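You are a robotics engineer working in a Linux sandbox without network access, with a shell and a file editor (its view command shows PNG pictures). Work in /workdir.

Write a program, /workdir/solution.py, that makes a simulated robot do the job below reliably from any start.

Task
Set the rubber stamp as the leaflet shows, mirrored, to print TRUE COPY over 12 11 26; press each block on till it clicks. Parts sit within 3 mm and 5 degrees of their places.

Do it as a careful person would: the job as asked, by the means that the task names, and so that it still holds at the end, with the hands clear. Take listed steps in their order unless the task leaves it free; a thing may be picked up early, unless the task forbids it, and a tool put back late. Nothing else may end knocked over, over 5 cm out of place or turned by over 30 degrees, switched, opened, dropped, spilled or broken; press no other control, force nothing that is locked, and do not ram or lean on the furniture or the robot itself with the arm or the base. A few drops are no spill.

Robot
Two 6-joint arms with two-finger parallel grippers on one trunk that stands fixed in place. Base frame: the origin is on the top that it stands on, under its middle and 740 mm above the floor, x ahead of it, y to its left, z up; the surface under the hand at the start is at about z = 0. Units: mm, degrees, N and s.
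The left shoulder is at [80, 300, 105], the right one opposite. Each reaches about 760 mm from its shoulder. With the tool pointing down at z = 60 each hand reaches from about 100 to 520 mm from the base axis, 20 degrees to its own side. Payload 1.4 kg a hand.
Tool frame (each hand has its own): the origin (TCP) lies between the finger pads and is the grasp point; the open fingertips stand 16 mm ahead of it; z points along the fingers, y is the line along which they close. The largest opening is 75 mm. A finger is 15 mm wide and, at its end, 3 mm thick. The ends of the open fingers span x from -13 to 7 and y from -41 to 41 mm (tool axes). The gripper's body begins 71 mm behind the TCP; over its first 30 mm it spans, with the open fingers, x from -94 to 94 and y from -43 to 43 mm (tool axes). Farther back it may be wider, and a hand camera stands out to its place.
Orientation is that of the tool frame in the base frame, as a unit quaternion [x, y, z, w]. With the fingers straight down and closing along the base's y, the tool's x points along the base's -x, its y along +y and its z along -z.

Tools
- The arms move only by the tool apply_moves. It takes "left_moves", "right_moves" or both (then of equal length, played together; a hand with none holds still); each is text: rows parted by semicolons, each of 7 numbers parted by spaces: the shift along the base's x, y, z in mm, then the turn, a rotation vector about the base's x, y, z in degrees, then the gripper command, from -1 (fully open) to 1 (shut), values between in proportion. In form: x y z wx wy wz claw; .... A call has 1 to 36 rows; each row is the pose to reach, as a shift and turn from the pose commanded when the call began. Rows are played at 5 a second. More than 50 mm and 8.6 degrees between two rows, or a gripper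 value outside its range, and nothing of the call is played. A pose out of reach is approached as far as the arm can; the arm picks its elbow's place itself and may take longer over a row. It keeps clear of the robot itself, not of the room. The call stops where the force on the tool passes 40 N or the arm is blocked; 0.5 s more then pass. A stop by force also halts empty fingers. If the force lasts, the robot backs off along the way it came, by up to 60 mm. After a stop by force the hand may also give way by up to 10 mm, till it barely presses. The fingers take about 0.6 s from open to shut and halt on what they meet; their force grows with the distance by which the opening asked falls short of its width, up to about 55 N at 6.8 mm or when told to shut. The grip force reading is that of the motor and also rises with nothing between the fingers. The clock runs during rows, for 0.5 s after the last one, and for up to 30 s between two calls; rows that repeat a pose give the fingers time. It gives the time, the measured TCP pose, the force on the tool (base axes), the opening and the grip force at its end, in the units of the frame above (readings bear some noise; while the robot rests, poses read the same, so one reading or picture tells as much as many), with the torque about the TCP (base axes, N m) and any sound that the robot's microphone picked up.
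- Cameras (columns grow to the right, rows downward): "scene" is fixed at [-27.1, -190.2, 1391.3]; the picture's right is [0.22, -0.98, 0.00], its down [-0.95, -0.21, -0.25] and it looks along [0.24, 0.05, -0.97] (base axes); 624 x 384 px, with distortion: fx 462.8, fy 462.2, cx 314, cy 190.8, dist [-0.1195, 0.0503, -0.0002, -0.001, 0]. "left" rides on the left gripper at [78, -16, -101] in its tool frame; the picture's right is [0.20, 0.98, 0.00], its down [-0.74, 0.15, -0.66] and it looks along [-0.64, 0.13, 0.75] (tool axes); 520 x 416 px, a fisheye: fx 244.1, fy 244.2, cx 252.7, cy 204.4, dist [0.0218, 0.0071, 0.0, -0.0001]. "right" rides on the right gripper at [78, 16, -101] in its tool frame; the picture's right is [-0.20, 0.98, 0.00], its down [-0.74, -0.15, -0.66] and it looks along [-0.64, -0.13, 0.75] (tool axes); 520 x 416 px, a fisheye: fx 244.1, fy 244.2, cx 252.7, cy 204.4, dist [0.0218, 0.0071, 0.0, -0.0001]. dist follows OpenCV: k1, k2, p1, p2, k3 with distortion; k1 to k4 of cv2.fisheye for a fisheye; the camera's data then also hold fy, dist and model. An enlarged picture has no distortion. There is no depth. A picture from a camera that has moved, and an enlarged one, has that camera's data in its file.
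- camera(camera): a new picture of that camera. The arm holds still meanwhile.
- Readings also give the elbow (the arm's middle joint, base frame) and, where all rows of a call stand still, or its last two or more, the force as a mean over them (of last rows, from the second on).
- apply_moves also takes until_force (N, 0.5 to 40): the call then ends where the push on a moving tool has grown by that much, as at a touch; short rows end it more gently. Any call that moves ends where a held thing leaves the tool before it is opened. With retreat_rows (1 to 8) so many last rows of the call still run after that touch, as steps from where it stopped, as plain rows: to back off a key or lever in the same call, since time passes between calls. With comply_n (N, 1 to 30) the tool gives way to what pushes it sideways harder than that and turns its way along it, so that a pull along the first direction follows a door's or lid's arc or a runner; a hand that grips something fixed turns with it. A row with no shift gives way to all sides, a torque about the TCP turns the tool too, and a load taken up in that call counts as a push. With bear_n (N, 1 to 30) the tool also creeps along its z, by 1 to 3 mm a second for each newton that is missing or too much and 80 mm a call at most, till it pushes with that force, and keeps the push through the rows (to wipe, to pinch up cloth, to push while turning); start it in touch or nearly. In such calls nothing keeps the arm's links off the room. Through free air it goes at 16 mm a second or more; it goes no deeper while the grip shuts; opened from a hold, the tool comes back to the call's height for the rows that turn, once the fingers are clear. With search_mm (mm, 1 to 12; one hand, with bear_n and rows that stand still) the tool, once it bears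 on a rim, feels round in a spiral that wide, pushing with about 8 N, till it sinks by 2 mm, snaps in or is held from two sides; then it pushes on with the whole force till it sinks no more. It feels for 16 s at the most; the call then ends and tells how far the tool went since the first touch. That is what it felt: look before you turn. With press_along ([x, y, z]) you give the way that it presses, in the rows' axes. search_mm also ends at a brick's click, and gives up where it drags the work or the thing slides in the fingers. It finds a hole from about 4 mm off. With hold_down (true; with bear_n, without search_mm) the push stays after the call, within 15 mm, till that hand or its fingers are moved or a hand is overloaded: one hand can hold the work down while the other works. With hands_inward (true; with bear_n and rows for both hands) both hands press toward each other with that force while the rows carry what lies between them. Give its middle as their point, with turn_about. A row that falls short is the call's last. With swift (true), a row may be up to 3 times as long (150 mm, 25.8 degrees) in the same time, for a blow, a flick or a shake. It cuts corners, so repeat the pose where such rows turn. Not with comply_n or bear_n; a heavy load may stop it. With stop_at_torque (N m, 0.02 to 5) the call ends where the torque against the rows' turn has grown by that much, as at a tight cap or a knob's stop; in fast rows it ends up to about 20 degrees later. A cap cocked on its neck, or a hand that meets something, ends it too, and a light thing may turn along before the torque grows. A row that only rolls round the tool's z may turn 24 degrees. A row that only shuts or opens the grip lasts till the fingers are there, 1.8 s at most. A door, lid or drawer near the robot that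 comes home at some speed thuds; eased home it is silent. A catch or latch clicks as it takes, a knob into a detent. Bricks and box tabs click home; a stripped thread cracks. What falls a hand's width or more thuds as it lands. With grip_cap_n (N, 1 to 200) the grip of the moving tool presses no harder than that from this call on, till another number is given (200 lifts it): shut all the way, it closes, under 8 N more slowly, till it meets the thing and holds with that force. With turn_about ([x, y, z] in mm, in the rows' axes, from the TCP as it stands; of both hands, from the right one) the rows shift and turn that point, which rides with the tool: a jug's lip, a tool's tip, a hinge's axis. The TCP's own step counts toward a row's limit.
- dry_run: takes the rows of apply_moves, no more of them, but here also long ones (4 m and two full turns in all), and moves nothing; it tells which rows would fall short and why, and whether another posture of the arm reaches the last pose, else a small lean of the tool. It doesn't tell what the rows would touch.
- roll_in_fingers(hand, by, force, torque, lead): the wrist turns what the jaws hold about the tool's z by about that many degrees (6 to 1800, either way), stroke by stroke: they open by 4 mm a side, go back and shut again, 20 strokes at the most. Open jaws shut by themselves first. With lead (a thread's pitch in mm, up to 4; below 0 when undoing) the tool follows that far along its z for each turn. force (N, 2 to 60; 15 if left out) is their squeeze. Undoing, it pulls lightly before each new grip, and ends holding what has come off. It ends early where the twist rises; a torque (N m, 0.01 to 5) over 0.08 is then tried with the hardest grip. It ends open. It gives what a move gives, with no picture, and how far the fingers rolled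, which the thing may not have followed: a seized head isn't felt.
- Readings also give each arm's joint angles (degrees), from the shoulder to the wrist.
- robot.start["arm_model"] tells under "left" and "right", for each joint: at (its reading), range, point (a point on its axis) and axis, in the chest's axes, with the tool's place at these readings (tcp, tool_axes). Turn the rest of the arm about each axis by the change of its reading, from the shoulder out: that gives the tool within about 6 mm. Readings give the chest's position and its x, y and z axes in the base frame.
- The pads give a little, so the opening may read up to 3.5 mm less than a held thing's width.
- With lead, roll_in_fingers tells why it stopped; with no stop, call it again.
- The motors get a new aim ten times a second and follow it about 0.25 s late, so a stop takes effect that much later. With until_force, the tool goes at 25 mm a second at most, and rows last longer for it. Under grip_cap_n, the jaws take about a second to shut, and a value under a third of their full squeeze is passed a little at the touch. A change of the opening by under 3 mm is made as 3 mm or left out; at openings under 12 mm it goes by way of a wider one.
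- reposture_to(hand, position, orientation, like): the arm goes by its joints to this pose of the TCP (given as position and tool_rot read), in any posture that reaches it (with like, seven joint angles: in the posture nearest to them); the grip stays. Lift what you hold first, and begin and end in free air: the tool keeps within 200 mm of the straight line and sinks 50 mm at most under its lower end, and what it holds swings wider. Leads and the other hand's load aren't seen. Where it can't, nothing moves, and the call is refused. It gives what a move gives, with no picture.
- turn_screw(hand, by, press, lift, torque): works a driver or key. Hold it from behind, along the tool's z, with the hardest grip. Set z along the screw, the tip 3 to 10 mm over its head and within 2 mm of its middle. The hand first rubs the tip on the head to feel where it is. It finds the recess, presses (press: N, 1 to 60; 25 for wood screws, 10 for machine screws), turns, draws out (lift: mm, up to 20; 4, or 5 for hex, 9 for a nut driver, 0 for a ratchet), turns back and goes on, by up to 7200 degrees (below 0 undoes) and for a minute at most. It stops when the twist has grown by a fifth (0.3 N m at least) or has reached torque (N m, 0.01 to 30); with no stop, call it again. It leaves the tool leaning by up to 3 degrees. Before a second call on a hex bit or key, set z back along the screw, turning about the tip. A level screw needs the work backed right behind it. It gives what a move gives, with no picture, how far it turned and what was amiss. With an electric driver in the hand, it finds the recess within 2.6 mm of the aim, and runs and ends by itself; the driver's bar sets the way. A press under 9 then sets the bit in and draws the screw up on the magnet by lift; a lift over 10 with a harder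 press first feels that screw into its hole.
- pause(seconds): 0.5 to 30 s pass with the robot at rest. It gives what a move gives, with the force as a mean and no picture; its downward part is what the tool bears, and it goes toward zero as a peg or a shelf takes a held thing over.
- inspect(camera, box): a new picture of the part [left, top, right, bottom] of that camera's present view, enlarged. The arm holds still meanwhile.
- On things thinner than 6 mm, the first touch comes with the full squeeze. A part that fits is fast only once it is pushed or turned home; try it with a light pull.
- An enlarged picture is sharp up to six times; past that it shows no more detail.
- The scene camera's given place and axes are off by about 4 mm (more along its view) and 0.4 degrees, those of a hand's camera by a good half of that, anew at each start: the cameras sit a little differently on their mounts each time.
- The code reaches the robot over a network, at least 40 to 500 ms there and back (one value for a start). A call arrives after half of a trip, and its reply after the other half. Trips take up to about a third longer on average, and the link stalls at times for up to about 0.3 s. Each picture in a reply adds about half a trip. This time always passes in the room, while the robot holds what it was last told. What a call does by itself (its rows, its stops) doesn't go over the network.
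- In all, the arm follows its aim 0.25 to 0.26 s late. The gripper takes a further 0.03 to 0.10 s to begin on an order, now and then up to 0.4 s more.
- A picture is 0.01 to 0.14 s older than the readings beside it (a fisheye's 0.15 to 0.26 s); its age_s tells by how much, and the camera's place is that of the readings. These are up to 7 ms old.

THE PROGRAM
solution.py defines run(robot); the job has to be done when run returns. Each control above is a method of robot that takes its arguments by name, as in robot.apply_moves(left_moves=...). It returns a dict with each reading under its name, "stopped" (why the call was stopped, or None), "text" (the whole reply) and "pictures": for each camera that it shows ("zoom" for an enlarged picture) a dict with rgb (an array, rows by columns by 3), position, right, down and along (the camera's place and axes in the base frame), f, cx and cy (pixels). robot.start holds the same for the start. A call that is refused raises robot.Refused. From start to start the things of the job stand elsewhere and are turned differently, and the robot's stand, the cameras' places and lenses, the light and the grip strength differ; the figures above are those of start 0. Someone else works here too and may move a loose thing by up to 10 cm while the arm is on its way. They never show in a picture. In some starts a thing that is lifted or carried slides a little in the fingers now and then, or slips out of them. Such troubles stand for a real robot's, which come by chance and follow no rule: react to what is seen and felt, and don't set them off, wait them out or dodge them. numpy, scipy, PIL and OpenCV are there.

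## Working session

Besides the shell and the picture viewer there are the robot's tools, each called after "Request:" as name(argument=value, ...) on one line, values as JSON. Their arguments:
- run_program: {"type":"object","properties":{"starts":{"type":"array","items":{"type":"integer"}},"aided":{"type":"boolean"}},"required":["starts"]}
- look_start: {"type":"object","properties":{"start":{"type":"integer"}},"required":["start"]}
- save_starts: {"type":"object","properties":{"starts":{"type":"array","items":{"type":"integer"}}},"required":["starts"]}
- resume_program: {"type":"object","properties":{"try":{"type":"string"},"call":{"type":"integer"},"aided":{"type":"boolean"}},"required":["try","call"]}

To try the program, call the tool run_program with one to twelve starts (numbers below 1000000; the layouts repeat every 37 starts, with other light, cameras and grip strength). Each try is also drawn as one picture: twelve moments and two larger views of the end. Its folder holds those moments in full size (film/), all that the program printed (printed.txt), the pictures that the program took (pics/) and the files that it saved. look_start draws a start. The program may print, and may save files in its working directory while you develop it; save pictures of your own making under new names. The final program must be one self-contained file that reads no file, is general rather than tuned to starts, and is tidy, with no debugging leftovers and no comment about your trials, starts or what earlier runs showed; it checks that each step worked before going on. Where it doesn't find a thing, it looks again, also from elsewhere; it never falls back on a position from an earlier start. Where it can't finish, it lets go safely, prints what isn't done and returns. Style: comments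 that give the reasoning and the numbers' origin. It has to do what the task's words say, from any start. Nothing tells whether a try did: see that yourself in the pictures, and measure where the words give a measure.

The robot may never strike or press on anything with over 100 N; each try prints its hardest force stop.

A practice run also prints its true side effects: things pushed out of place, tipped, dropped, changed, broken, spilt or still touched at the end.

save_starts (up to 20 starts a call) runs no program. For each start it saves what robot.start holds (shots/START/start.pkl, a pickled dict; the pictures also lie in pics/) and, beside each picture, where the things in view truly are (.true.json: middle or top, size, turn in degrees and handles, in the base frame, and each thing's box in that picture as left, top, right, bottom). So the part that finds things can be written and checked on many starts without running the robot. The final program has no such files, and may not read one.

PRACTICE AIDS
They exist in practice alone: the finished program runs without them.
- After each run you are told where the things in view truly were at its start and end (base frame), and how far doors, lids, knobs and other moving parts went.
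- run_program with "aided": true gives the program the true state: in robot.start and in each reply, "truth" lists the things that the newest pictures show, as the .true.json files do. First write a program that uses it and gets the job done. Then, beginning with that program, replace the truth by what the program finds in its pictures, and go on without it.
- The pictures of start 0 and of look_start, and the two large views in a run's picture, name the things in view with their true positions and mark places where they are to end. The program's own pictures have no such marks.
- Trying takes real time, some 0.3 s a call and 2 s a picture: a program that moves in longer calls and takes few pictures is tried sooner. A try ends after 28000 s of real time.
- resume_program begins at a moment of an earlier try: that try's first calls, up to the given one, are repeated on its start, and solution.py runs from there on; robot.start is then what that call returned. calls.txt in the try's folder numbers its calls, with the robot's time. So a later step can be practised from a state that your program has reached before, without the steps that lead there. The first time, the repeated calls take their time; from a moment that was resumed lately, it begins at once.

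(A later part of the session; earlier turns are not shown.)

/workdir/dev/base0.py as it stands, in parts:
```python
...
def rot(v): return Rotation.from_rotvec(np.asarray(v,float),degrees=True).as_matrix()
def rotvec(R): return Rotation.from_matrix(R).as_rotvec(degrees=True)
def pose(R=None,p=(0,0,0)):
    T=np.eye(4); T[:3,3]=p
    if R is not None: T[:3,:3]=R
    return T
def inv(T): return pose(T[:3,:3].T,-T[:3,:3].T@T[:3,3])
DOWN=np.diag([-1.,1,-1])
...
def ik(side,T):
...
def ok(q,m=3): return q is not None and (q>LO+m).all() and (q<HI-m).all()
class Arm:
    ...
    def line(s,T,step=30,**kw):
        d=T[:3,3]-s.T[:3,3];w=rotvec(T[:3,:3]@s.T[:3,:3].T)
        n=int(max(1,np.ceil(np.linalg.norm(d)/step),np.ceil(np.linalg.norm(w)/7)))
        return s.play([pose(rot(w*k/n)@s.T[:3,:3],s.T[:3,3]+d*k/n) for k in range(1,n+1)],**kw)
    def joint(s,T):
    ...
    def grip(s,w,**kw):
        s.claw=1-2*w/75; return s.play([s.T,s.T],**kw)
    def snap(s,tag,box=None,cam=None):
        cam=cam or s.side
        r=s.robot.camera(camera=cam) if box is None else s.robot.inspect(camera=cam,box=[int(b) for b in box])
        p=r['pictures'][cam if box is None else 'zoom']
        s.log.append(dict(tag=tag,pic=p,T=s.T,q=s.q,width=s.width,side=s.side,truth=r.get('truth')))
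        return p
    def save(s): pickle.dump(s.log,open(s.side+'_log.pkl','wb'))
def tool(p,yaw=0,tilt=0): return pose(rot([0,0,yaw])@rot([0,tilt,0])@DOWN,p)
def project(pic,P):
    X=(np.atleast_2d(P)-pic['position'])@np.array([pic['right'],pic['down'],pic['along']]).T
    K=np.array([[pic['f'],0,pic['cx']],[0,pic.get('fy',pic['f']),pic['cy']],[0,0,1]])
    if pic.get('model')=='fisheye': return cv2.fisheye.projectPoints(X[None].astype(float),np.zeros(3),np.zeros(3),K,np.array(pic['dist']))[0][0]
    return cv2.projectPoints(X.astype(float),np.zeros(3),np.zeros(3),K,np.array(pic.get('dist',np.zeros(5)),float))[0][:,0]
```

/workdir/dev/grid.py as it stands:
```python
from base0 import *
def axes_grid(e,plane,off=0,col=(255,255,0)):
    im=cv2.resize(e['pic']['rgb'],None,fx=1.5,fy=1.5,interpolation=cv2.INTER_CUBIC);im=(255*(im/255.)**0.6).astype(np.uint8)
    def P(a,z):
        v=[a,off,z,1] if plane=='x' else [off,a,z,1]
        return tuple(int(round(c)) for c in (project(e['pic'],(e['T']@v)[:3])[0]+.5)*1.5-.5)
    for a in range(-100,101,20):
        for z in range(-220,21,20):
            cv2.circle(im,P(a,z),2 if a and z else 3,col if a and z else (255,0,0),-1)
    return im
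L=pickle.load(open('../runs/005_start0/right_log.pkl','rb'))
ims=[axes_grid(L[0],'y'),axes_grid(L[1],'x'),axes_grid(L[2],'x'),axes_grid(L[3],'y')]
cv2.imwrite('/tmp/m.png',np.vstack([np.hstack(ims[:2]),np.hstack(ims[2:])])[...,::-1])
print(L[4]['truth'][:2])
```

View /tmp/m.png

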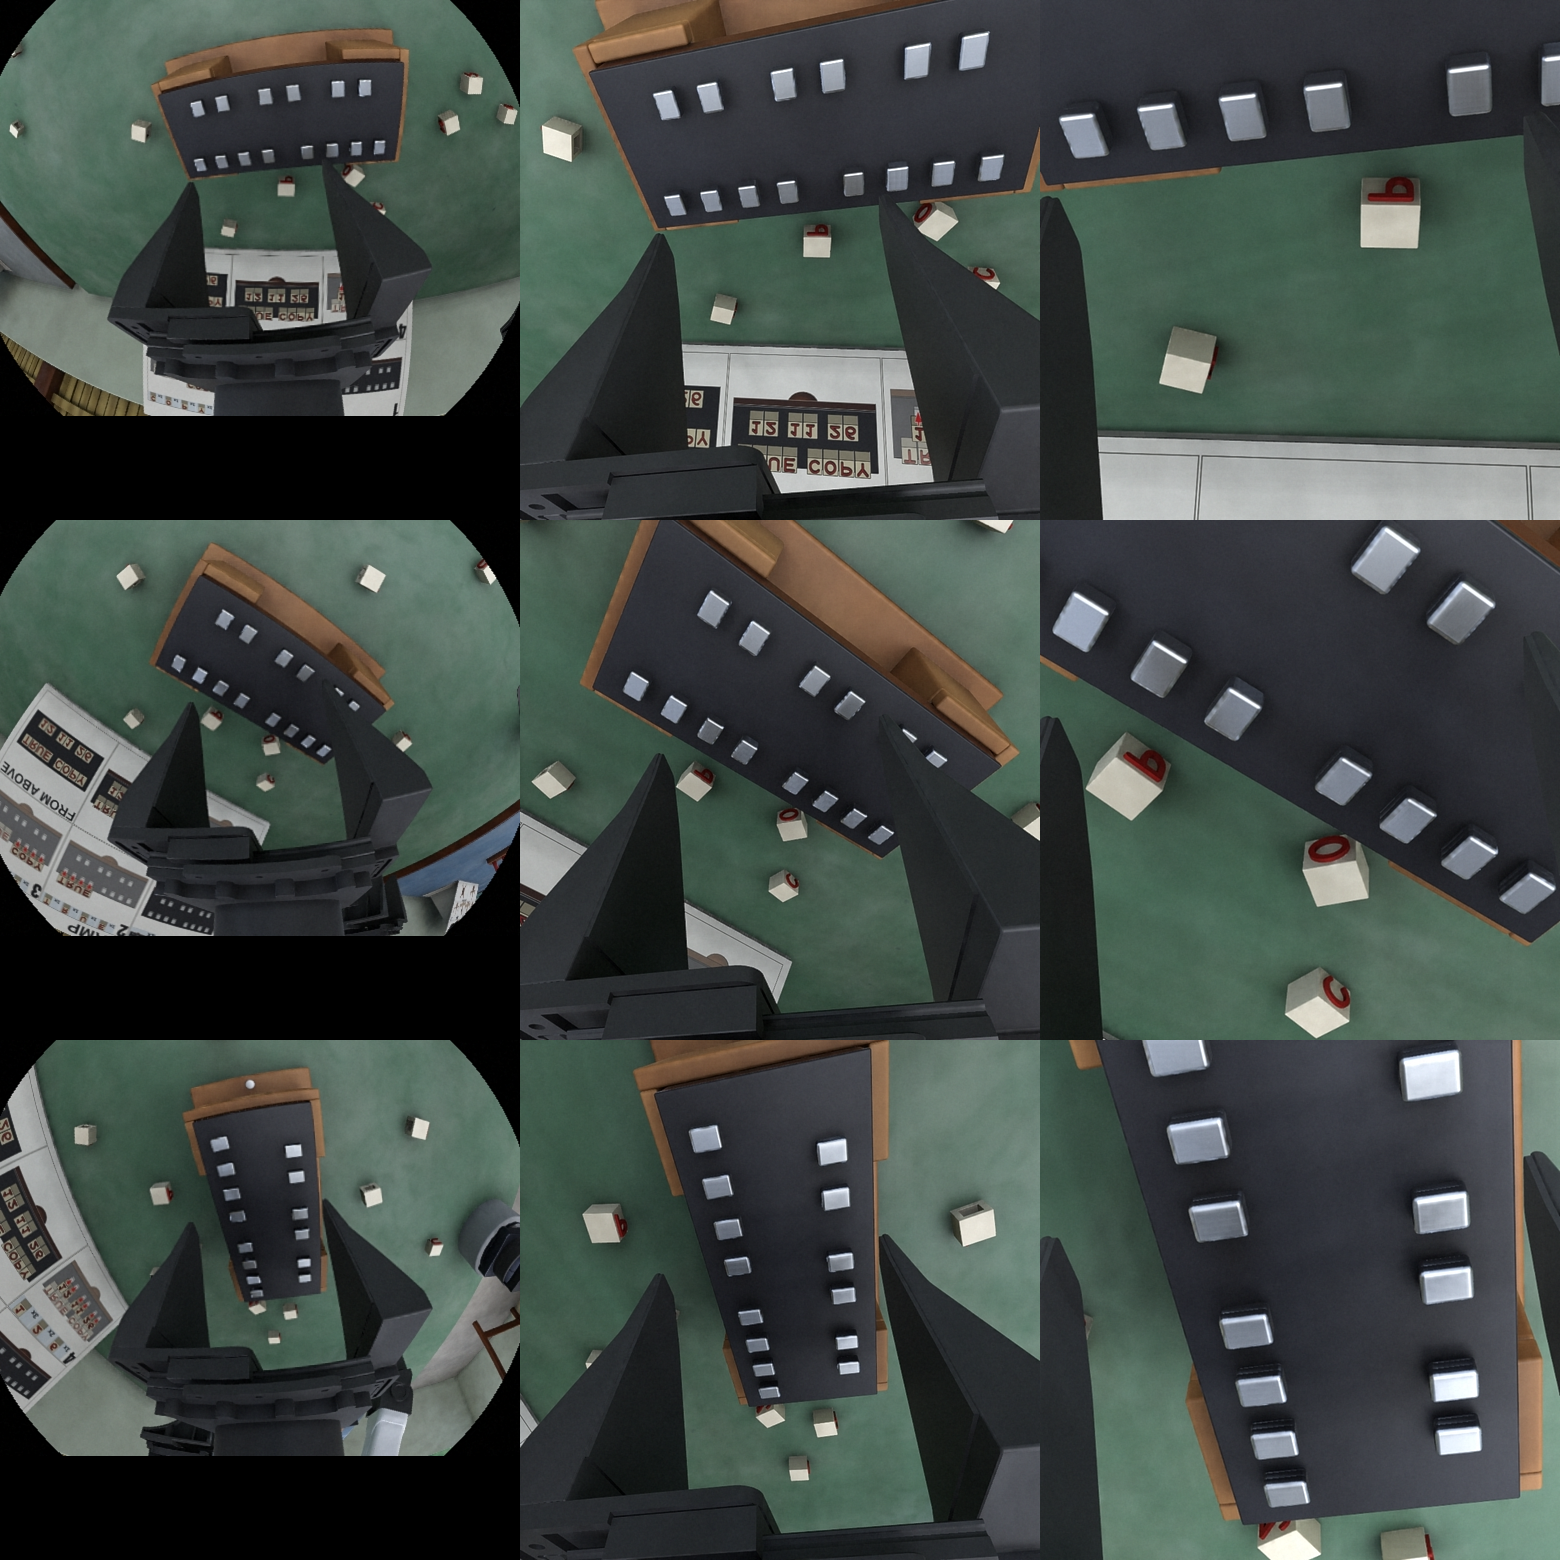

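```bash
cd /workdir/dev; cat > exp.py <<'E'
def run(robot):
    m=[t for t in robot.start['truth'] if 'mount' in t['name']][0]
    c=np.array([*m['centre'][:2],85.]); rng=np.random.default_rng(1)
    for side in ('right','left'):
        a=Arm(robot,side); home=a.T.copy(); sg=1 if side=='right' else -1
        a.line(pose(rot([0,-25,0])@a.T[:3,:3],a.T[:3,3]+[-60,0,90]))
        n=0
        while n<14:
            yaw=sg*(-60+n*15+rng.uniform(-10,10))
            az=math.atan2(c[1]+300*sg,c[0]-60)
            R=rot([0,0,math.degrees(az)])@rot([rng.uniform(-25,25),rng.uniform(-35,0),0])@rot([0,0,yaw-math.degrees(az)])@DOWN
            T=pose(R,c-R@[0,0,rng.uniform(75,100)]+R@[rng.uniform(0,30),0,0])
            low=min((T@[x,y,z,1])[2] for x,y,z in[(-100,-60,-50),(-100,60,-50),(0,40,16),(0,-40,16),(100,16*sg,-90)])
            if not ok(ik(side,T),4) or low<125: continue
            n+=1; a.joint(T); a.snap('pose',[120,50,400,330])
            if n%7==0:
                for d in ([2,0,0],[2,0,0],[-4,0,0],[0,3,0],[0,-3,0],[0,0,-8],[0,0,8]):
                    a.line(pose(a.T[:3,:3],a.T[:3,3]+d)); a.snap('small',[120,50,400,330])
        a.joint(pose(rot([0,-25,0])@home[:3,:3],home[:3,3]+[-60,0,90]))
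        a.save()
E
cat base0.py exp.py > ../solution.py
```

```text
(no output)
```

Request:
run_program(starts=[0,2], aided=true)

```text
start 0: the program ran to its end; ended at 92 s after 117 calls; force stops 0; side effects: none; picture: runs/006_start0/film.png
truly, at the start (base frame, mm): letter t block middle [208.0, -40.0, 7.0], turned 112.0 degrees; letter r block middle [172.0, -115.0, 7.0], turned 178.0 degrees; letter u block middle [95.0, 25.0, 7.0], turned -85.0 degrees; letter e block middle [322.0, -429.0, 7.0], turned -53.0 degrees; letter c block middle [452.0, 74.0, 7.0], turned 176.0 degrees; letter o block middle [400.0, 30.0, 7.0], turned -119.0 degrees; letter p block middle [420.0, -42.0, 7.0], turned -179.0 degrees; letter y block middle [351.0, -199.0, 7.0], turned -111.0 degrees; figure one block middle [215.0, -364.0, 7.0], turned 7.0 degrees; figure two block middle [278.0, 139.0, 7.0], turned -166.0 degrees; figure one block middle [154.0, -238.0, 7.0], turned 32.0 degrees; figure one block middle [496.0, -113.0, 7.0], turned 75.0 degrees; figure two block middle [325.0, 125.0, 7.0], turned -55.0 degrees; figure six block middle [297.0, 207.0, 7.0], turned -173.0 degrees; stamp mount middle [314.0, -49.0, 51.0], turned -81.0 degrees; leaflet middle [640.0, -40.0, 133.0], turned -87.0 degrees
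truly, at the end (base frame, mm): letter t block middle [208.0, -40.0, 7.0], turned 112.0 degrees; letter r block middle [172.0, -115.0, 7.0], turned 178.0 degrees; letter u block middle [95.0, 25.0, 7.0], turned -85.0 degrees; letter e block middle [322.0, -429.0, 7.0], turned -53.0 degrees; letter c block middle [452.0, 74.0, 7.0], turned 176.0 degrees; letter o block middle [400.0, 30.0, 7.0], turned -119.0 degrees; letter p block middle [420.0, -42.0, 7.0], turned -179.0 degrees; letter y block middle [351.0, -199.0, 7.0], turned -111.0 degrees; figure one block middle [215.0, -364.0, 7.0], turned 7.0 degrees; figure two block middle [278.0, 139.0, 7.0], turned -166.0 degrees; figure one block middle [154.0, -238.0, 7.0], turned 32.0 degrees; figure one block middle [496.0, -113.0, 7.0], turned 75.0 degrees; figure two block middle [325.0, 125.0, 7.0], turned -55.0 degrees; figure six block middle [297.0, 207.0, 7.0], turned -173.0 degrees; stamp mount middle [314.0, -49.0, 51.0], turned -81.0 degrees; leaflet middle [640.0, -40.0, 133.0], turned -87.0 degrees

start 2: the program ran to its end; ended at 101 s after 117 calls; force stops 0; side effects: none; picture: runs/006_start2/film.png
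truly, at the start (base frame, mm): letter t block middle [182.0, -84.0, 7.0], turned 123.0 degrees; letter r block middle [375.0, 62.0, 7.0], turned 147.0 degrees; letter u block middle [248.0, 266.0, 7.0], turned -135.0 degrees; letter e block middle [424.0, 32.0, 7.0], turned -179.0 degrees; letter c block middle [461.0, -198.0, 7.0], turned 177.0 degrees; letter o block middle [268.0, 102.0, 7.0], turned 164.0 degrees; letter p block middle [368.0, -158.0, 7.0], turned -47.0 degrees; letter y block middle [384.0, -34.0, 7.0], turned -50.0 degrees; figure one block middle [391.0, -230.0, 7.0], turned 127.0 degrees; figure two block middle [282.0, -244.0, 7.0], turned 45.0 degrees; figure one block middle [134.0, -44.0, 7.0], turned -135.0 degrees; figure one block middle [184.0, -255.0, 7.0], turned -14.0 degrees; figure two block middle [179.0, -167.0, 7.0], turned -68.0 degrees; figure six block middle [302.0, 230.0, 7.0], turned -45.0 degrees; stamp mount middle [272.0, -40.0, 51.0], turned -82.0 degrees; leaflet middle [579.0, 35.0, 133.0], turned -75.0 degrees
truly, at the end (base frame, mm): letter t block middle [182.0, -84.0, 7.0], turned 123.0 degrees; letter r block middle [375.0, 62.0, 7.0], turned 147.0 degrees; letter u block middle [248.0, 266.0, 7.0], turned -135.0 degrees; letter e block middle [424.0, 32.0, 7.0], turned -179.0 degrees; letter c block middle [461.0, -198.0, 7.0], turned 177.0 degrees; letter o block middle [268.0, 102.0, 7.0], turned 164.0 degrees; letter p block middle [368.0, -158.0, 7.0], turned -47.0 degrees; letter y block middle [384.0, -34.0, 7.0], turned -50.0 degrees; figure one block middle [391.0, -230.0, 7.0], turned 127.0 degrees; figure two block middle [282.0, -244.0, 7.0], turned 45.0 degrees; figure one block middle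 [134.0, -44.0, 7.0], turned -135.0 degrees; figure one block middle [184.0, -255.0, 7.0], turned -14.0 degrees; figure two block middle [179.0, -167.0, 7.0], turned -68.0 degrees; figure six block middle [302.0, 230.0, 7.0], turned -45.0 degrees; stamp mount middle [272.0, -40.0, 51.0], turned -82.0 degrees; leaflet middle [579.0, 35.0, 133.0], turned -75.0 degrees
```

```bash
ls /workdir/runs
```

```text
002_start0
003_start0
005_start0
006_start0
006_start2
```

```bash
cd /workdir/dev; cat > pnp.py <<'E'
from base0 import *
from scipy.optimize import least_squares
ST=np.array([[x,20,0] for x in(61,45,29,13,-13,-29,-45,-61)]+[[x,-20,0] for x in (50,34,8,-8,-34,-50)],float)
def campose(p): return pose(np.array([p['right'],p['down'],p['along']]).T,p['position'])
def pnp(e,M):
    p=e['pic'];im=p['rgb'].astype(np.float32);C=campose(p)
    dark=(cv2.GaussianBlur(im.max(2),(0,0),1)<95)
    b=cv2.GaussianBlur(im[...,2],(0,0),.8)
    msk=((b>100)&(b>im[...,0]-2)&(b>im[...,1]-8)).astype(np.uint8)
    n,lab,st,ce=cv2.connectedComponentsWithStats(msk)
    ce=np.array([ce[i] for i in range(1,n) if 100<st[i,4]<1200])
    def pr(T): X=ST@T[:3,:3].T+T[:3,3]; return X[:,:2]/X[:,2:]*p['f']+[p['cx'],p['cy']]
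    T=inv(C)@M; uv=pr(T)
    best=max(((np.exp(-np.min(((uv+c-u)[:,None]-ce)**2@[1,1],axis=1)/80).sum(),tuple(c-u)) for c in ce for u in uv if np.linalg.norm(c-u)<80))
    uv=uv+best[1]
    for th in(14,8,3):
        D=np.linalg.norm(uv[:,None]-ce,axis=2);j=D.argmin(1);g=D.min(1)<th
        f=lambda x:(pr(T@pose(rot(x[3:]),x[:3]))[g]-ce[j[g]]).ravel()
        s=least_squares(f,np.zeros(6),loss='soft_l1');T=T@pose(rot(s.x[3:]),s.x[:3]);uv=pr(T)
    return M@inv(T),g.sum(),np.sqrt((s.fun**2).mean())
if __name__=='__main__':
  for run in('006_start0','006_start2'):
    for side in('right','left'):
        L=pickle.load(open(f'../runs/{run}/{side}_log.pkl','rb'));print(run,side);out=[]
        for e in L:
            m=[t for t in e['truth'] if 'mount' in t['name']][0];M=pose(rot([0,0,m['yaw']]),[*m['centre'][:2],88])
            try: Ct,n,r=pnp(e,M)
            except Exception as x: print('fail');continue
            C=campose(e['pic']);Tt=Ct@inv(C)@e['T'];Tt[:3,:3]=Rotation.from_matrix(Tt[:3,:3]).as_matrix();q=ik(side,Tt)
            out.append((e['q'],e['T'],Tt,n,r,e['tag']))
            if run.endswith('0') or side=='right': print(e['tag'][0],n,'%.1f'%r,e['q'].round(),(Tt[:3,3]-e['T'][:3,3]).round(1),rotvec(Tt[:3,:3]@e['T'][:3,:3].T).round(1),(q-e['q']).round(1))
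        pickle.dump(out,open(f'/tmp/{run}_{side}.pkl','wb'))
E
python3 pnp.py
```

```text
006_start0 right
p 14 0.2 [ 15.  -8. 114.  57.  57.  79.] [  0.8  -4.2 -10.9] [-4.3  2.6 -0.3] [ 0.7  2.4 -1.8  3.   3.6  0.1]
p 14 0.3 [ 22.   0. 104.  62.  66.  72.] [ 1.3 -6.2 -9. ] [-4.9  2.6 -0.2] [ 0.5  3.1 -3.1  4.3  3.5 -0.1]
p 14 0.2 [ 36.  -5. 103.  61.  85.  62.] [ 1.5 -9.9 -8.7] [-5.3  0.2 -1. ] [ 0.7  1.6 -1.1  2.7  4.5  0.2]
p 10 0.2 [ 54.  -2. 101.  61. 111.  66.] [  5.2 -11.6  -4.4] [-5.5 -1.7 -0.8] [ 0.5  1.8 -0.9  2.5  4.8 -0.2]
p 6 0.2 [ 53.  -0.  95.  68. 104.  46.] [18.8 -8.9  3. ] [-7.1  8.6  0.1] [ -5.   11.5 -14.3  12.7  -3.1  -4.6]
p 7 0.4 [ 57.  10.  84.  77. 110.  41.] [  6.9 -11.2   0.7] [-5.2 -1.8 -0.6] [ 0.2  1.9 -1.7  3.2  4.4  0.3]
p 7 0.2 [ 61.  13.  83.  74. 117.  20.] [  8.5 -12.9   4.3] [-4.2 -2.7  0.4] [-0.3  0.3 -0.1  1.5  4.2 -1.5]
s 9 0.3 [ 61.  13.  83.  74. 117.  20.] [  8.3 -11.7   3.8] [-4.6 -2.4  0.3] [-0.1  0.8 -0.7  2.   4.2 -1.2]
s 6 0.2 [ 61.  13.  83.  74. 117.  20.] [12.1 -8.6  4.8] [-6.3  1.1 -0.4] [-1.5  5.4 -7.2  7.2  2.  -1.5]
s 8 0.2 [ 61.  13.  83.  74. 117.  20.] [  8.9 -11.8   3.4] [-5.  -2.4  0. ] [-0.2  1.3 -1.   2.4  4.5 -1. ]
s 7 0.2 [ 61.  13.  83.  74. 117.  20.] [  8.5 -12.    5. ] [-4.8 -2.7 -0.2] [-0.1  1.1 -1.2  2.5  4.7 -0.6]
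s 6 0.2 [ 61.  13.  83.  74. 117.  20.] [ 12.  -10.5   4. ] [-5.7 -0.1 -0.1] [-1.3  3.6 -4.4  4.9  2.8 -1.7]
s 6 0.2 [ 61.  13.  85.  72. 117.  20.] [16.1 -9.7  6. ] [-5.8  3.3  0.4] [-2.9  5.8 -8.4  7.6 -0.3 -3.8]
s 7 0.2 [ 61.  13.  84.  73. 117.  20.] [  8.5 -11.5   3.1] [-5.  -2.7 -0.2] [-0.   1.4 -0.9  2.3  4.8 -0.6]
p 7 0.2 [ 32.   9.  88.  72.  70. -14.] [  2.7 -10.2  -5.9] [-4.8 -0.7 -0.1] [ 0.4  1.1 -0.6  1.5  4.4 -0.1]
p 9 0.2 [ 44.  12.  82.  76.  88. -15.] [  6.8 -12.2  -0.3] [-3.8 -1.4 -0.2] [-0.5  0.7 -0.6  1.5  3.6 -0.8]
p 7 0.2 [ 36.  -8. 105.  57.  73. -39.] [ 5.6 -9.7 -7.4] [-4.5 -0.6 -0.8] [ 0.3  1.5 -0.4  1.3  4.1 -0.8]
p 10 0.2 [ 65.  13.  85.  77. 117. -22.] [11.3 -8.3  6.2] [-4.6 -2.6  0.2] [-0.6  1.6 -1.5  2.3  4.3 -1.1]
p 8 0.2 [ 59.   9.  86.  76. 108. -43.] [ 8.1 -9.4  2.8] [-3.3 -3.5  0.4] [ 0.1 -0.4  1.4 -0.3  4.6 -1.1]
p 11 0.2 [ 57.  11.  85.  77. 104. -67.] [10.4 -6.4  2.4] [-3.5 -2.5  0.5] [-0.3  1.1 -0.5  0.7  3.9 -1.3]
p 14 0.3 [ 64.   1. 105.  60. 111. -77.] [12.3 -7.4  2.3] [-4.2 -2.1 -0.1] [-1.   1.9 -1.3  1.5  3.5 -1.8]
s 14 0.3 [ 64.   1. 105.  60. 111. -77.] [11.2 -6.6  2. ] [-4.  -2.3 -0. ] [-0.8  1.7 -0.9  1.1  3.5 -1.7]
s 14 0.2 [ 64.   1. 105.  60. 111. -77.] [10.9 -5.7  2.5] [-4.2 -2.1  0. ] [-0.7  1.9 -1.3  1.5  3.4 -1.7]
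s 14 0.3 [ 64.   1. 105.  60. 111. -77.] [12.8 -7.   2.3] [-4.1 -1.8 -0. ] [-1.2  2.  -1.5  1.6  3.1 -2.1]
s 14 0.3 [ 65.   1. 105.  60. 111. -77.] [12.7 -7.4  2.6] [-4.1 -2.  -0.1] [-1.2  1.9 -1.4  1.6  3.2 -2. ]
s 14 0.3 [ 64.   1. 105.  60. 111. -77.] [12.4 -7.4  2.2] [-3.9 -2.  -0. ] [-1.2  1.6 -1.1  1.3  3.1 -2.2]
s 13 0.3 [ 65.   1. 106.  59. 111. -77.] [12.7 -7.5  2.5] [-3.9 -2.1 -0.1] [-1.2  1.7 -1.1  1.3  3.3 -2. ]
s 13 0.2 [ 64.   1. 106.  60. 111. -77.] [12.3 -7.1  2.6] [-4.2 -2.2 -0.1] [-0.9  1.8 -1.2  1.4  3.6 -1.9]
006_start0 left
p 11 0.3 [ 38.  22.  74.  76.  69. 101.] [ 3.1 -0.9 -3. ] [ 0.3 -1.  -3.6] [-0.2  2.2 -2.8  1.4  0.4 -4. ]
p 14 0.2 [ 49.   0. 101.  53.  89.  98.] [ 1.7 -0.5 -2. ] [ 1.2 -0.7 -3. ] [-0.3  1.3 -1.3  0.6 -0.3 -3.5]
p 14 0.3 [35.  8. 96. 55. 62. 75.] [ 1.7 -1.8 -3.3] [ 0.  -1.3 -3.2] [ 0.   1.5 -1.2  0.3 -0.4 -3.5]
p 14 0.2 [44. 13. 84. 64. 80. 68.] [ 2.6 -1.7 -0.8] [ 0.4 -0.4 -2.8] [-0.2  1.7 -2.2  1.1 -0.5 -2.9]
p 14 0.2 [46. 13. 83. 62. 82. 39.] [ 2.2 -1.9 -2.2] [ 0.6 -1.  -3. ] [ 0.2  1.1 -1.  -0.  -0.  -2.9]
p 7 0.1 [ 67.  28.  61.  81. 116.  50.] [-0.3 -3.1 -2.7] [ 1.4 -0.1 -2.9] [ 0.4  1.2 -1.   0.   0.1 -2.8]
p 13 0.2 [49. 30. 57. 82. 83. 15.] [-0.4 -4.3 -2.2] [ 0.6 -1.1 -3.2] [ 1.   1.  -1.1  0.   0.8 -2.4]
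s 13 0.2 [49. 31. 56. 82. 83. 14.] [-0.1 -3.9 -2.9] [ 0.1 -1.2 -3.5] [ 0.8  0.5 -0.2 -0.6  0.3 -2.8]
s 14 0.2 [48. 31. 55. 82. 83. 14.] [-1.2 -3.9 -3.7] [ 0.4 -0.8 -3.5] [ 0.9  0.6 -0.3 -0.3  0.4 -2.7]
s 14 0.3 [49. 31. 55. 82. 83. 14.] [ 0.7 -3.6 -2.8] [ 0.4 -1.  -3.4] [ 0.7  0.9 -0.9 -0.1  0.4 -2.8]
s 13 0.4 [48. 31. 56. 82. 83. 14.] [-0.2 -4.3 -3.1] [ 0.1 -1.4 -3.4] [ 0.9  0.4  0.1 -1.   0.7 -2.6]
s 13 0.4 [49. 31. 56. 82. 83. 14.] [ 0.3 -3.5 -3.6] [-0.  -1.5 -3.3] [ 0.8 -0.   0.7 -1.4  0.5 -2.7]
s 13 0.2 [49. 31. 59. 80. 83. 14.] [-0.  -4.1 -3.3] [ 0.4 -1.3 -3.4] [ 0.9  0.7 -0.3 -0.6  0.7 -2.6]
s 13 0.5 [49. 31. 57. 81. 83. 14.] [ 0.9 -3.3 -3.7] [ 0.1 -1.  -3.4] [ 0.6  0.5 -0.1 -0.7  0.2 -2.9]
p 11 0.1 [38. 29. 61. 80. 62. -4.] [-0.  -4.8 -4. ] [ 0.2 -2.2 -2.9] [ 1.3  0.3 -0.  -0.9  1.2 -2.2]
p 10 0.2 [ 53.   9.  85.  58.  86. -12.] [-0.6 -3.5 -2.9] [ 1.  -1.8 -2.9] [ 1.   0.2  0.4 -0.8  0.8 -2.6]
p 11 0.2 [ 62.  16.  77.  64.  99. -21.] [-0.7 -3.4 -4.5] [ 0.7 -1.2 -2.9] [ 0.7 -0.2  1.7 -1.7  0.4 -2.6]
p 11 0.2 [ 53.  20.  73.  68.  84. -35.] [-3.  -4.2 -3.3] [ 0.9 -2.4 -2.8] [ 1.7 -0.4  1.5 -1.4  2.1 -1.9]
p 12 0.2 [ 62.  11.  86.  60.  98. -48.] [-2.6 -3.3 -5.2] [ 1.1 -1.9 -2.8] [ 1.4 -0.4  2.3 -2.1  1.5 -2.3]
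p 13 0.2 [ 72.  24.  70.  75. 117. -43.] [-0.8 -1.5 -6.2] [ 0.9 -0.5 -3.1] [ 0.5 -1.1  3.5 -3.   0.3 -3. ]
p 10 0.3 [ 59.  14.  81.  68.  94. -71.] [-5.1 -3.5 -4. ] [ 0.9 -2.4 -2.8] [ 1.9 -1.2  3.2 -2.5  2.2 -1.6]
s 8 0.1 [ 58.  14.  81.  68.  94. -71.] [-4.5 -3.3 -3.8] [ 0.9 -2.  -3.3] [ 1.6 -1.2  3.  -2.4  1.5 -2.3]
s 10 0.2 [ 58.  14.  81.  68.  94. -71.] [-5.1 -3.4 -3.7] [ 1.1 -2.4 -3.2] [ 1.8 -1.   2.9 -2.2  2.  -2. ]
s 11 0.2 [ 58.  14.  81.  67.  94. -71.] [-3.7 -2.9 -4.4] [ 0.9 -2.  -3. ] [ 1.4 -1.1  2.9 -2.3  1.6 -2.2]
s 9 0.3 [ 58.  13.  82.  67.  94. -71.] [-4.5 -3.2 -4.4] [ 0.5 -2.3 -3.1] [ 1.6 -1.6  3.6 -3.   1.6 -2. ]
s 10 0.2 [ 58.  13.  82.  67.  94. -71.] [-4.5 -2.8 -3.5] [ 1.3 -2.5 -3. ] [ 1.8 -1.2  3.  -2.3  2.3 -2.1]
s 10 0.2 [ 58.  13.  83.  66.  94. -71.] [-3.4 -2.9 -3. ] [ 1.1 -2.3 -2.9] [ 1.6 -0.9  2.6 -2.2  2.2 -2. ]
s 10 0.2 [ 58.  13.  82.  66.  94. -71.] [-4.3 -2.4 -5.3] [ 1.1 -2.4 -2.9] [ 1.6 -1.2  3.4 -2.6  2.1 -2.1]
006_start2 right
p 1 0.0 [ 18. -11. 118.  60.  57.  82.] [  7.5 -10.5   1.9] [  2.5  -0.8 -19.4] [ -0.4 -13.   11.  -10.8   4.7  21.7]
p 4 0.2 [ 26.  -6. 108.  63.  66.  76.] [-1.9 -3.5  0.4] [-1.  -1.1 -1.1] [ 0.3 -1.7  1.  -0.3  1.7  1.1]
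p 10 0.2 [ 41. -11. 108.  62.  85.  67.] [ 1.4 -3.8 -3.3] [-2.2  2.4 -0.7] [-0.7  2.3 -2.   2.8 -0.  -0. ]
p 4 0.2 [ 60.  -8. 107.  62. 111.  71.] [ 1.5 -3.3 -5. ] [-4.8  1.6 -2.4] [ 0.2  4.4 -3.9  5.3  1.7  2.5]
p 1 0.0 [ 60.  -5.  99.  68. 104.  53.] [  3.6 -13.7   5.6] [  5.6  -2.6 -10.3] [-1.3 -6.7  5.6 -2.8  2.4  8.9]
p 2 0.0 [ 64.   5.  89.  77. 111.  48.] [-0.9 -7.1 -6.7] [-2.2 -2.  -0.1] [ 1.  -0.5  2.4 -0.4  2.9  0.9]
p 6 0.1 [ 67.   7.  89.  74. 117.  27.] [-7.4 -9.5 -7.5] [-1.9 -5.9 -0.9] [ 3.8 -2.2  5.7 -1.6  7.   4.3]
s 6 0.3 [ 67.   7.  89.  73. 117.  26.] [-4.  -8.3 -5.7] [-2.5 -3.2 -0.7] [ 2.1 -0.8  3.1 -0.2  4.2  2.4]
s 6 0.1 [ 67.   7.  89.  73. 117.  26.] [-4.8 -7.6 -5.4] [-2.5 -3.2 -0.4] [ 2.3 -0.7  3.  -0.   4.2  2.2]
s 6 0.1 [ 67.   7.  89.  73. 117.  26.] [ 3.7 -6.7 -3.1] [-3.8  2.7 -0.9] [-1.6  3.2 -3.1  4.1 -1.1 -0.6]
s 6 0.2 [ 68.   8.  89.  73. 117.  26.] [-9.6 -9.9 -8.7] [-1.4 -8.9 -0.5] [ 5.5 -3.6  8.3 -3.6  9.7  5.3]
s 6 0.2 [ 68.   8.  89.  73. 117.  26.] [-11.5  -9.6  -9.8] [ -1.4 -10.7  -0.8] [ 6.7 -3.8  9.2 -3.9 11.5  6.8]
s 6 0.1 [ 68.   8.  91.  72. 117.  26.] [-4.9 -8.9 -6.9] [-2.1 -5.3 -0.5] [ 3.2 -1.8  4.9 -1.6  6.3  3.1]
s 6 0.1 [ 68.   8.  90.  73. 117.  26.] [ 0.6 -6.8 -4.6] [-3.6  0.1 -1.1] [-0.   1.9 -0.9  2.8  1.4  1. ]
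p 2 0.0 [37.  5. 94. 72. 71. -9.] [-3.6 -7.9 -5.4] [ 2.5 -0.9 -1.5] [-1.7 -4.1  5.7 -4.  -1.6  0. ]
p 5 0.1 [ 50.   7.  88.  75.  88. -10.] [-0.4 -6.8 -3.9] [-2.7  0.9 -0.7] [-0.1  1.2 -0.3  1.8  1.2  0.5]
p 6 0.0 [ 41. -11. 108.  58.  73. -34.] [-19.4 180.2 -36.9] [38.5 -3.2 23.4] [ 10.5  12.8  18.4 -65.3 -26.7   7.1]
p 3 0.1 [ 72.   8.  90.  77. 117. -15.] [ -2.3 -12.8  -4.9] [-0.7 -3.2  0.5] [ 1.3 -3.2  6.  -2.6  3.4  0.6]
p 3 0.0 [ 66.   5.  91.  76. 108. -36.] [-3.  -9.4 -8.4] [-1.6 -2.5 -1.2] [ 1.3 -1.4  4.4 -1.8  3.2  2.2]
p 2 0.0 [ 56.  12.  80.  83.  91. -58.] [-1.3  8.1 -3.1] [-3.   0.9 -0.7] [ 1.4  4.4 -4.4  3.2  1.   1.9]
fail
s 1 0.0 [ 64.   9.  89.  79. 103. -74.] [-6.7 16.1  3.1] [-1.4 -1.2  3.4] [ 3.1  2.3 -2.9  1.3  1.7 -0.4]
fail
fail
s 1 0.0 [ 64.   9.  89.  79. 103. -74.] [-6.2 15.9  2.9] [-1.3 -1.2  3.6] [ 3.   2.1 -2.6  1.   1.6 -0.7]
fail
fail
fail
006_start2 left
```

```bash
cd /workdir/dev; cat > exp.py <<'E'
def run(robot):
    truth=robot.start['truth']; sc=robot.start['pictures']['scene']
    for side in ('right','left'):
        a=Arm(robot,side); home=a.T.copy(); sg=1 if side=='right' else -1
        def scene(tag,h=45):
            c=project(sc,(a.T@[-10,0,-70,1])[:3])[0]
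            a.snap(tag,[c[0]-h*1.6,c[1]-h,c[0]+h*1.6,c[1]+h],'scene')
        def shoot(n):
            p=a.snap('wide')
            for t in truth:
                if 'block' not in t['name']: continue
                c=np.array(t['centre'],float); v=p['position']-c; d=np.linalg.norm(v); u=project(p,c)[0]
                f=v@[math.cos(math.radians(t['yaw'])),math.sin(math.radians(t['yaw'])),0]/d
                if d<n and 60<u[0]<460 and 40<u[1]<240 and (f>.25 or d<220):
                    a.snap(t['name'],[u[0]-40,u[1]-40,u[0]+40,u[1]+40])
        if side=='right':
            for yaw in (0,50,100,-50,-100):
                a.joint(tool([322,-429,45],yaw-26)); shoot(200)
            a.snap('tips',[170,110,350,250])
            for w in (30,18,0):
                a.grip(w); a.snap('tips',[200,130,310,240])
            a.grip(75)
        a.joint(pose(rot([0,-25,0])@home[:3,:3],home[:3,3]+[-60,0,90]))
        if side=='right':
            p=np.array([400,-330,450.]); y=sc['position']-p; y/=np.linalg.norm(y); z=np.array([1,0,0.])-y*y[0]; z/=np.linalg.norm(z)
            a.joint(pose(np.array([np.cross(y,z),y,z]).T,p+z*50)); a.grip(18); scene('profile')
            y2=np.cross(z,y); a.joint(pose(np.array([np.cross(y2,z),y2,z]).T,p+z*50)) if ok(ik(side,pose(np.array([np.cross(y2,z),y2,z]).T,p+z*50))) else a.joint(pose(np.array([np.cross(-y2,z),-y2,z]).T,p+z*50))
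            scene('front'); a.grip(75); scene('front')
            a.joint(pose(rot([0,-25,0])@home[:3,:3],home[:3,3]+[-60,0,90]))
        for p,yaw in [([220,-200,120],0),([200,-180,120],120),([330,-230,110],120),([380,-200,100],-60),([200,-60,130],30),([200,-60,130],150),([380,-60,135],0)]:
            T=tool([p[0],p[1]*sg,p[2]],yaw*sg)
            if ok(ik(side,T),1): a.joint(T); shoot(330)
        a.joint(pose(rot([0,-25,0])@home[:3,:3],home[:3,3]+[-60,0,90]))
        a.save()
E
cat base0.py exp.py > ../solution.py
```

```text
(no output)
```

Request:
run_program(starts=[0], aided=true)

```text
start 0: the program ran to its end; ended at 103 s after 81 calls; force stops 0; side effects: none; picture: runs/007_start0/film.png
truly, at the start (base frame, mm): letter t block middle [208.0, -40.0, 7.0], turned 112.0 degrees; letter r block middle [172.0, -115.0, 7.0], turned 178.0 degrees; letter u block middle [95.0, 25.0, 7.0], turned -85.0 degrees; letter e block middle [322.0, -429.0, 7.0], turned -53.0 degrees; letter c block middle [452.0, 74.0, 7.0], turned 176.0 degrees; letter o block middle [400.0, 30.0, 7.0], turned -119.0 degrees; letter p block middle [420.0, -42.0, 7.0], turned -179.0 degrees; letter y block middle [351.0, -199.0, 7.0], turned -111.0 degrees; figure one block middle [215.0, -364.0, 7.0], turned 7.0 degrees; figure two block middle [278.0, 139.0, 7.0], turned -166.0 degrees; figure one block middle [154.0, -238.0, 7.0], turned 32.0 degrees; figure one block middle [496.0, -113.0, 7.0], turned 75.0 degrees; figure two block middle [325.0, 125.0, 7.0], turned -55.0 degrees; figure six block middle [297.0, 207.0, 7.0], turned -173.0 degrees; stamp mount middle [314.0, -49.0, 51.0], turned -81.0 degrees; leaflet middle [640.0, -40.0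, 133.0], turned -87.0 degrees
truly, at the end (base frame, mm): letter t block middle [208.0, -40.0, 7.0], turned 112.0 degrees; letter r block middle [172.0, -115.0, 7.0], turned 178.0 degrees; letter u block middle [95.0, 25.0, 7.0], turned -85.0 degrees; letter e block middle [322.0, -429.0, 7.0], turned -53.0 degrees; letter c block middle [452.0, 74.0, 7.0], turned 176.0 degrees; letter o block middle [400.0, 30.0, 7.0], turned -119.0 degrees; letter p block middle [420.0, -42.0, 7.0], turned -179.0 degrees; letter y block middle [351.0, -199.0, 7.0], turned -111.0 degrees; figure one block middle [215.0, -364.0, 7.0], turned 7.0 degrees; figure two block middle [278.0, 139.0, 7.0], turned -166.0 degrees; figure one block middle [154.0, -238.0, 7.0], turned 32.0 degrees; figure one block middle [496.0, -113.0, 7.0], turned 75.0 degrees; figure two block middle [325.0, 125.0, 7.0], turned -55.0 degrees; figure six block middle [297.0, 207.0, 7.0], turned -173.0 degrees; stamp mount middle [313.0, -48.0, 51.0], turned -81.0 degrees; leaflet middle [640.0, -40.0, 133.0], turned -87.0 degrees
```

```bash
cd /workdir/dev; cat > /tmp/a.py <<'E'
from base0 import *
import glob
run=sorted(glob.glob('../runs/*'))[-1]
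L=pickle.load(open(run+'/right_log.pkl','rb'))+pickle.load(open(run+'/left_log.pkl','rb'))
B=[e for e in L if 'block' in e['tag']];print(len(B))
ims=[]
for e in B:
    im=e['pic']['rgb'];m=cv2.GaussianBlur(im[...,0].astype(np.float32),(0,0),15);m[:90]=0;m[-90:]=0;m[:,:90]=0;m[:,-90:]=0
    y,x=np.unravel_index(m.argmax(),m.shape);h=150 if len(ims)<5 else 90
    im=cv2.resize(cv2.getRectSubPix(im,(2*h,2*h),(float(x),float(y))),(210,210));cv2.putText(im,str(len(ims))+e['tag'][6:10],(3,15),0,.5,(255,255,0));ims.append(im)
while len(ims)%8: ims.append(ims[0]*0)
cv2.imwrite('/tmp/m.png',np.vstack([np.hstack(ims[k:k+8]) for k in range(0,len(ims),8)])[...,::-1])
exec(open('grid.py').read().split('L=pickle')[0])
G=[e for e in L if e['tag'] in('profile','front')]
cv2.imwrite('/tmp/m2.png',np.hstack([axes_grid(G[0],'x'),axes_grid(G[1],'y')])[...,::-1])
E
python3 - < /tmp/a.py
```

```text
22
```

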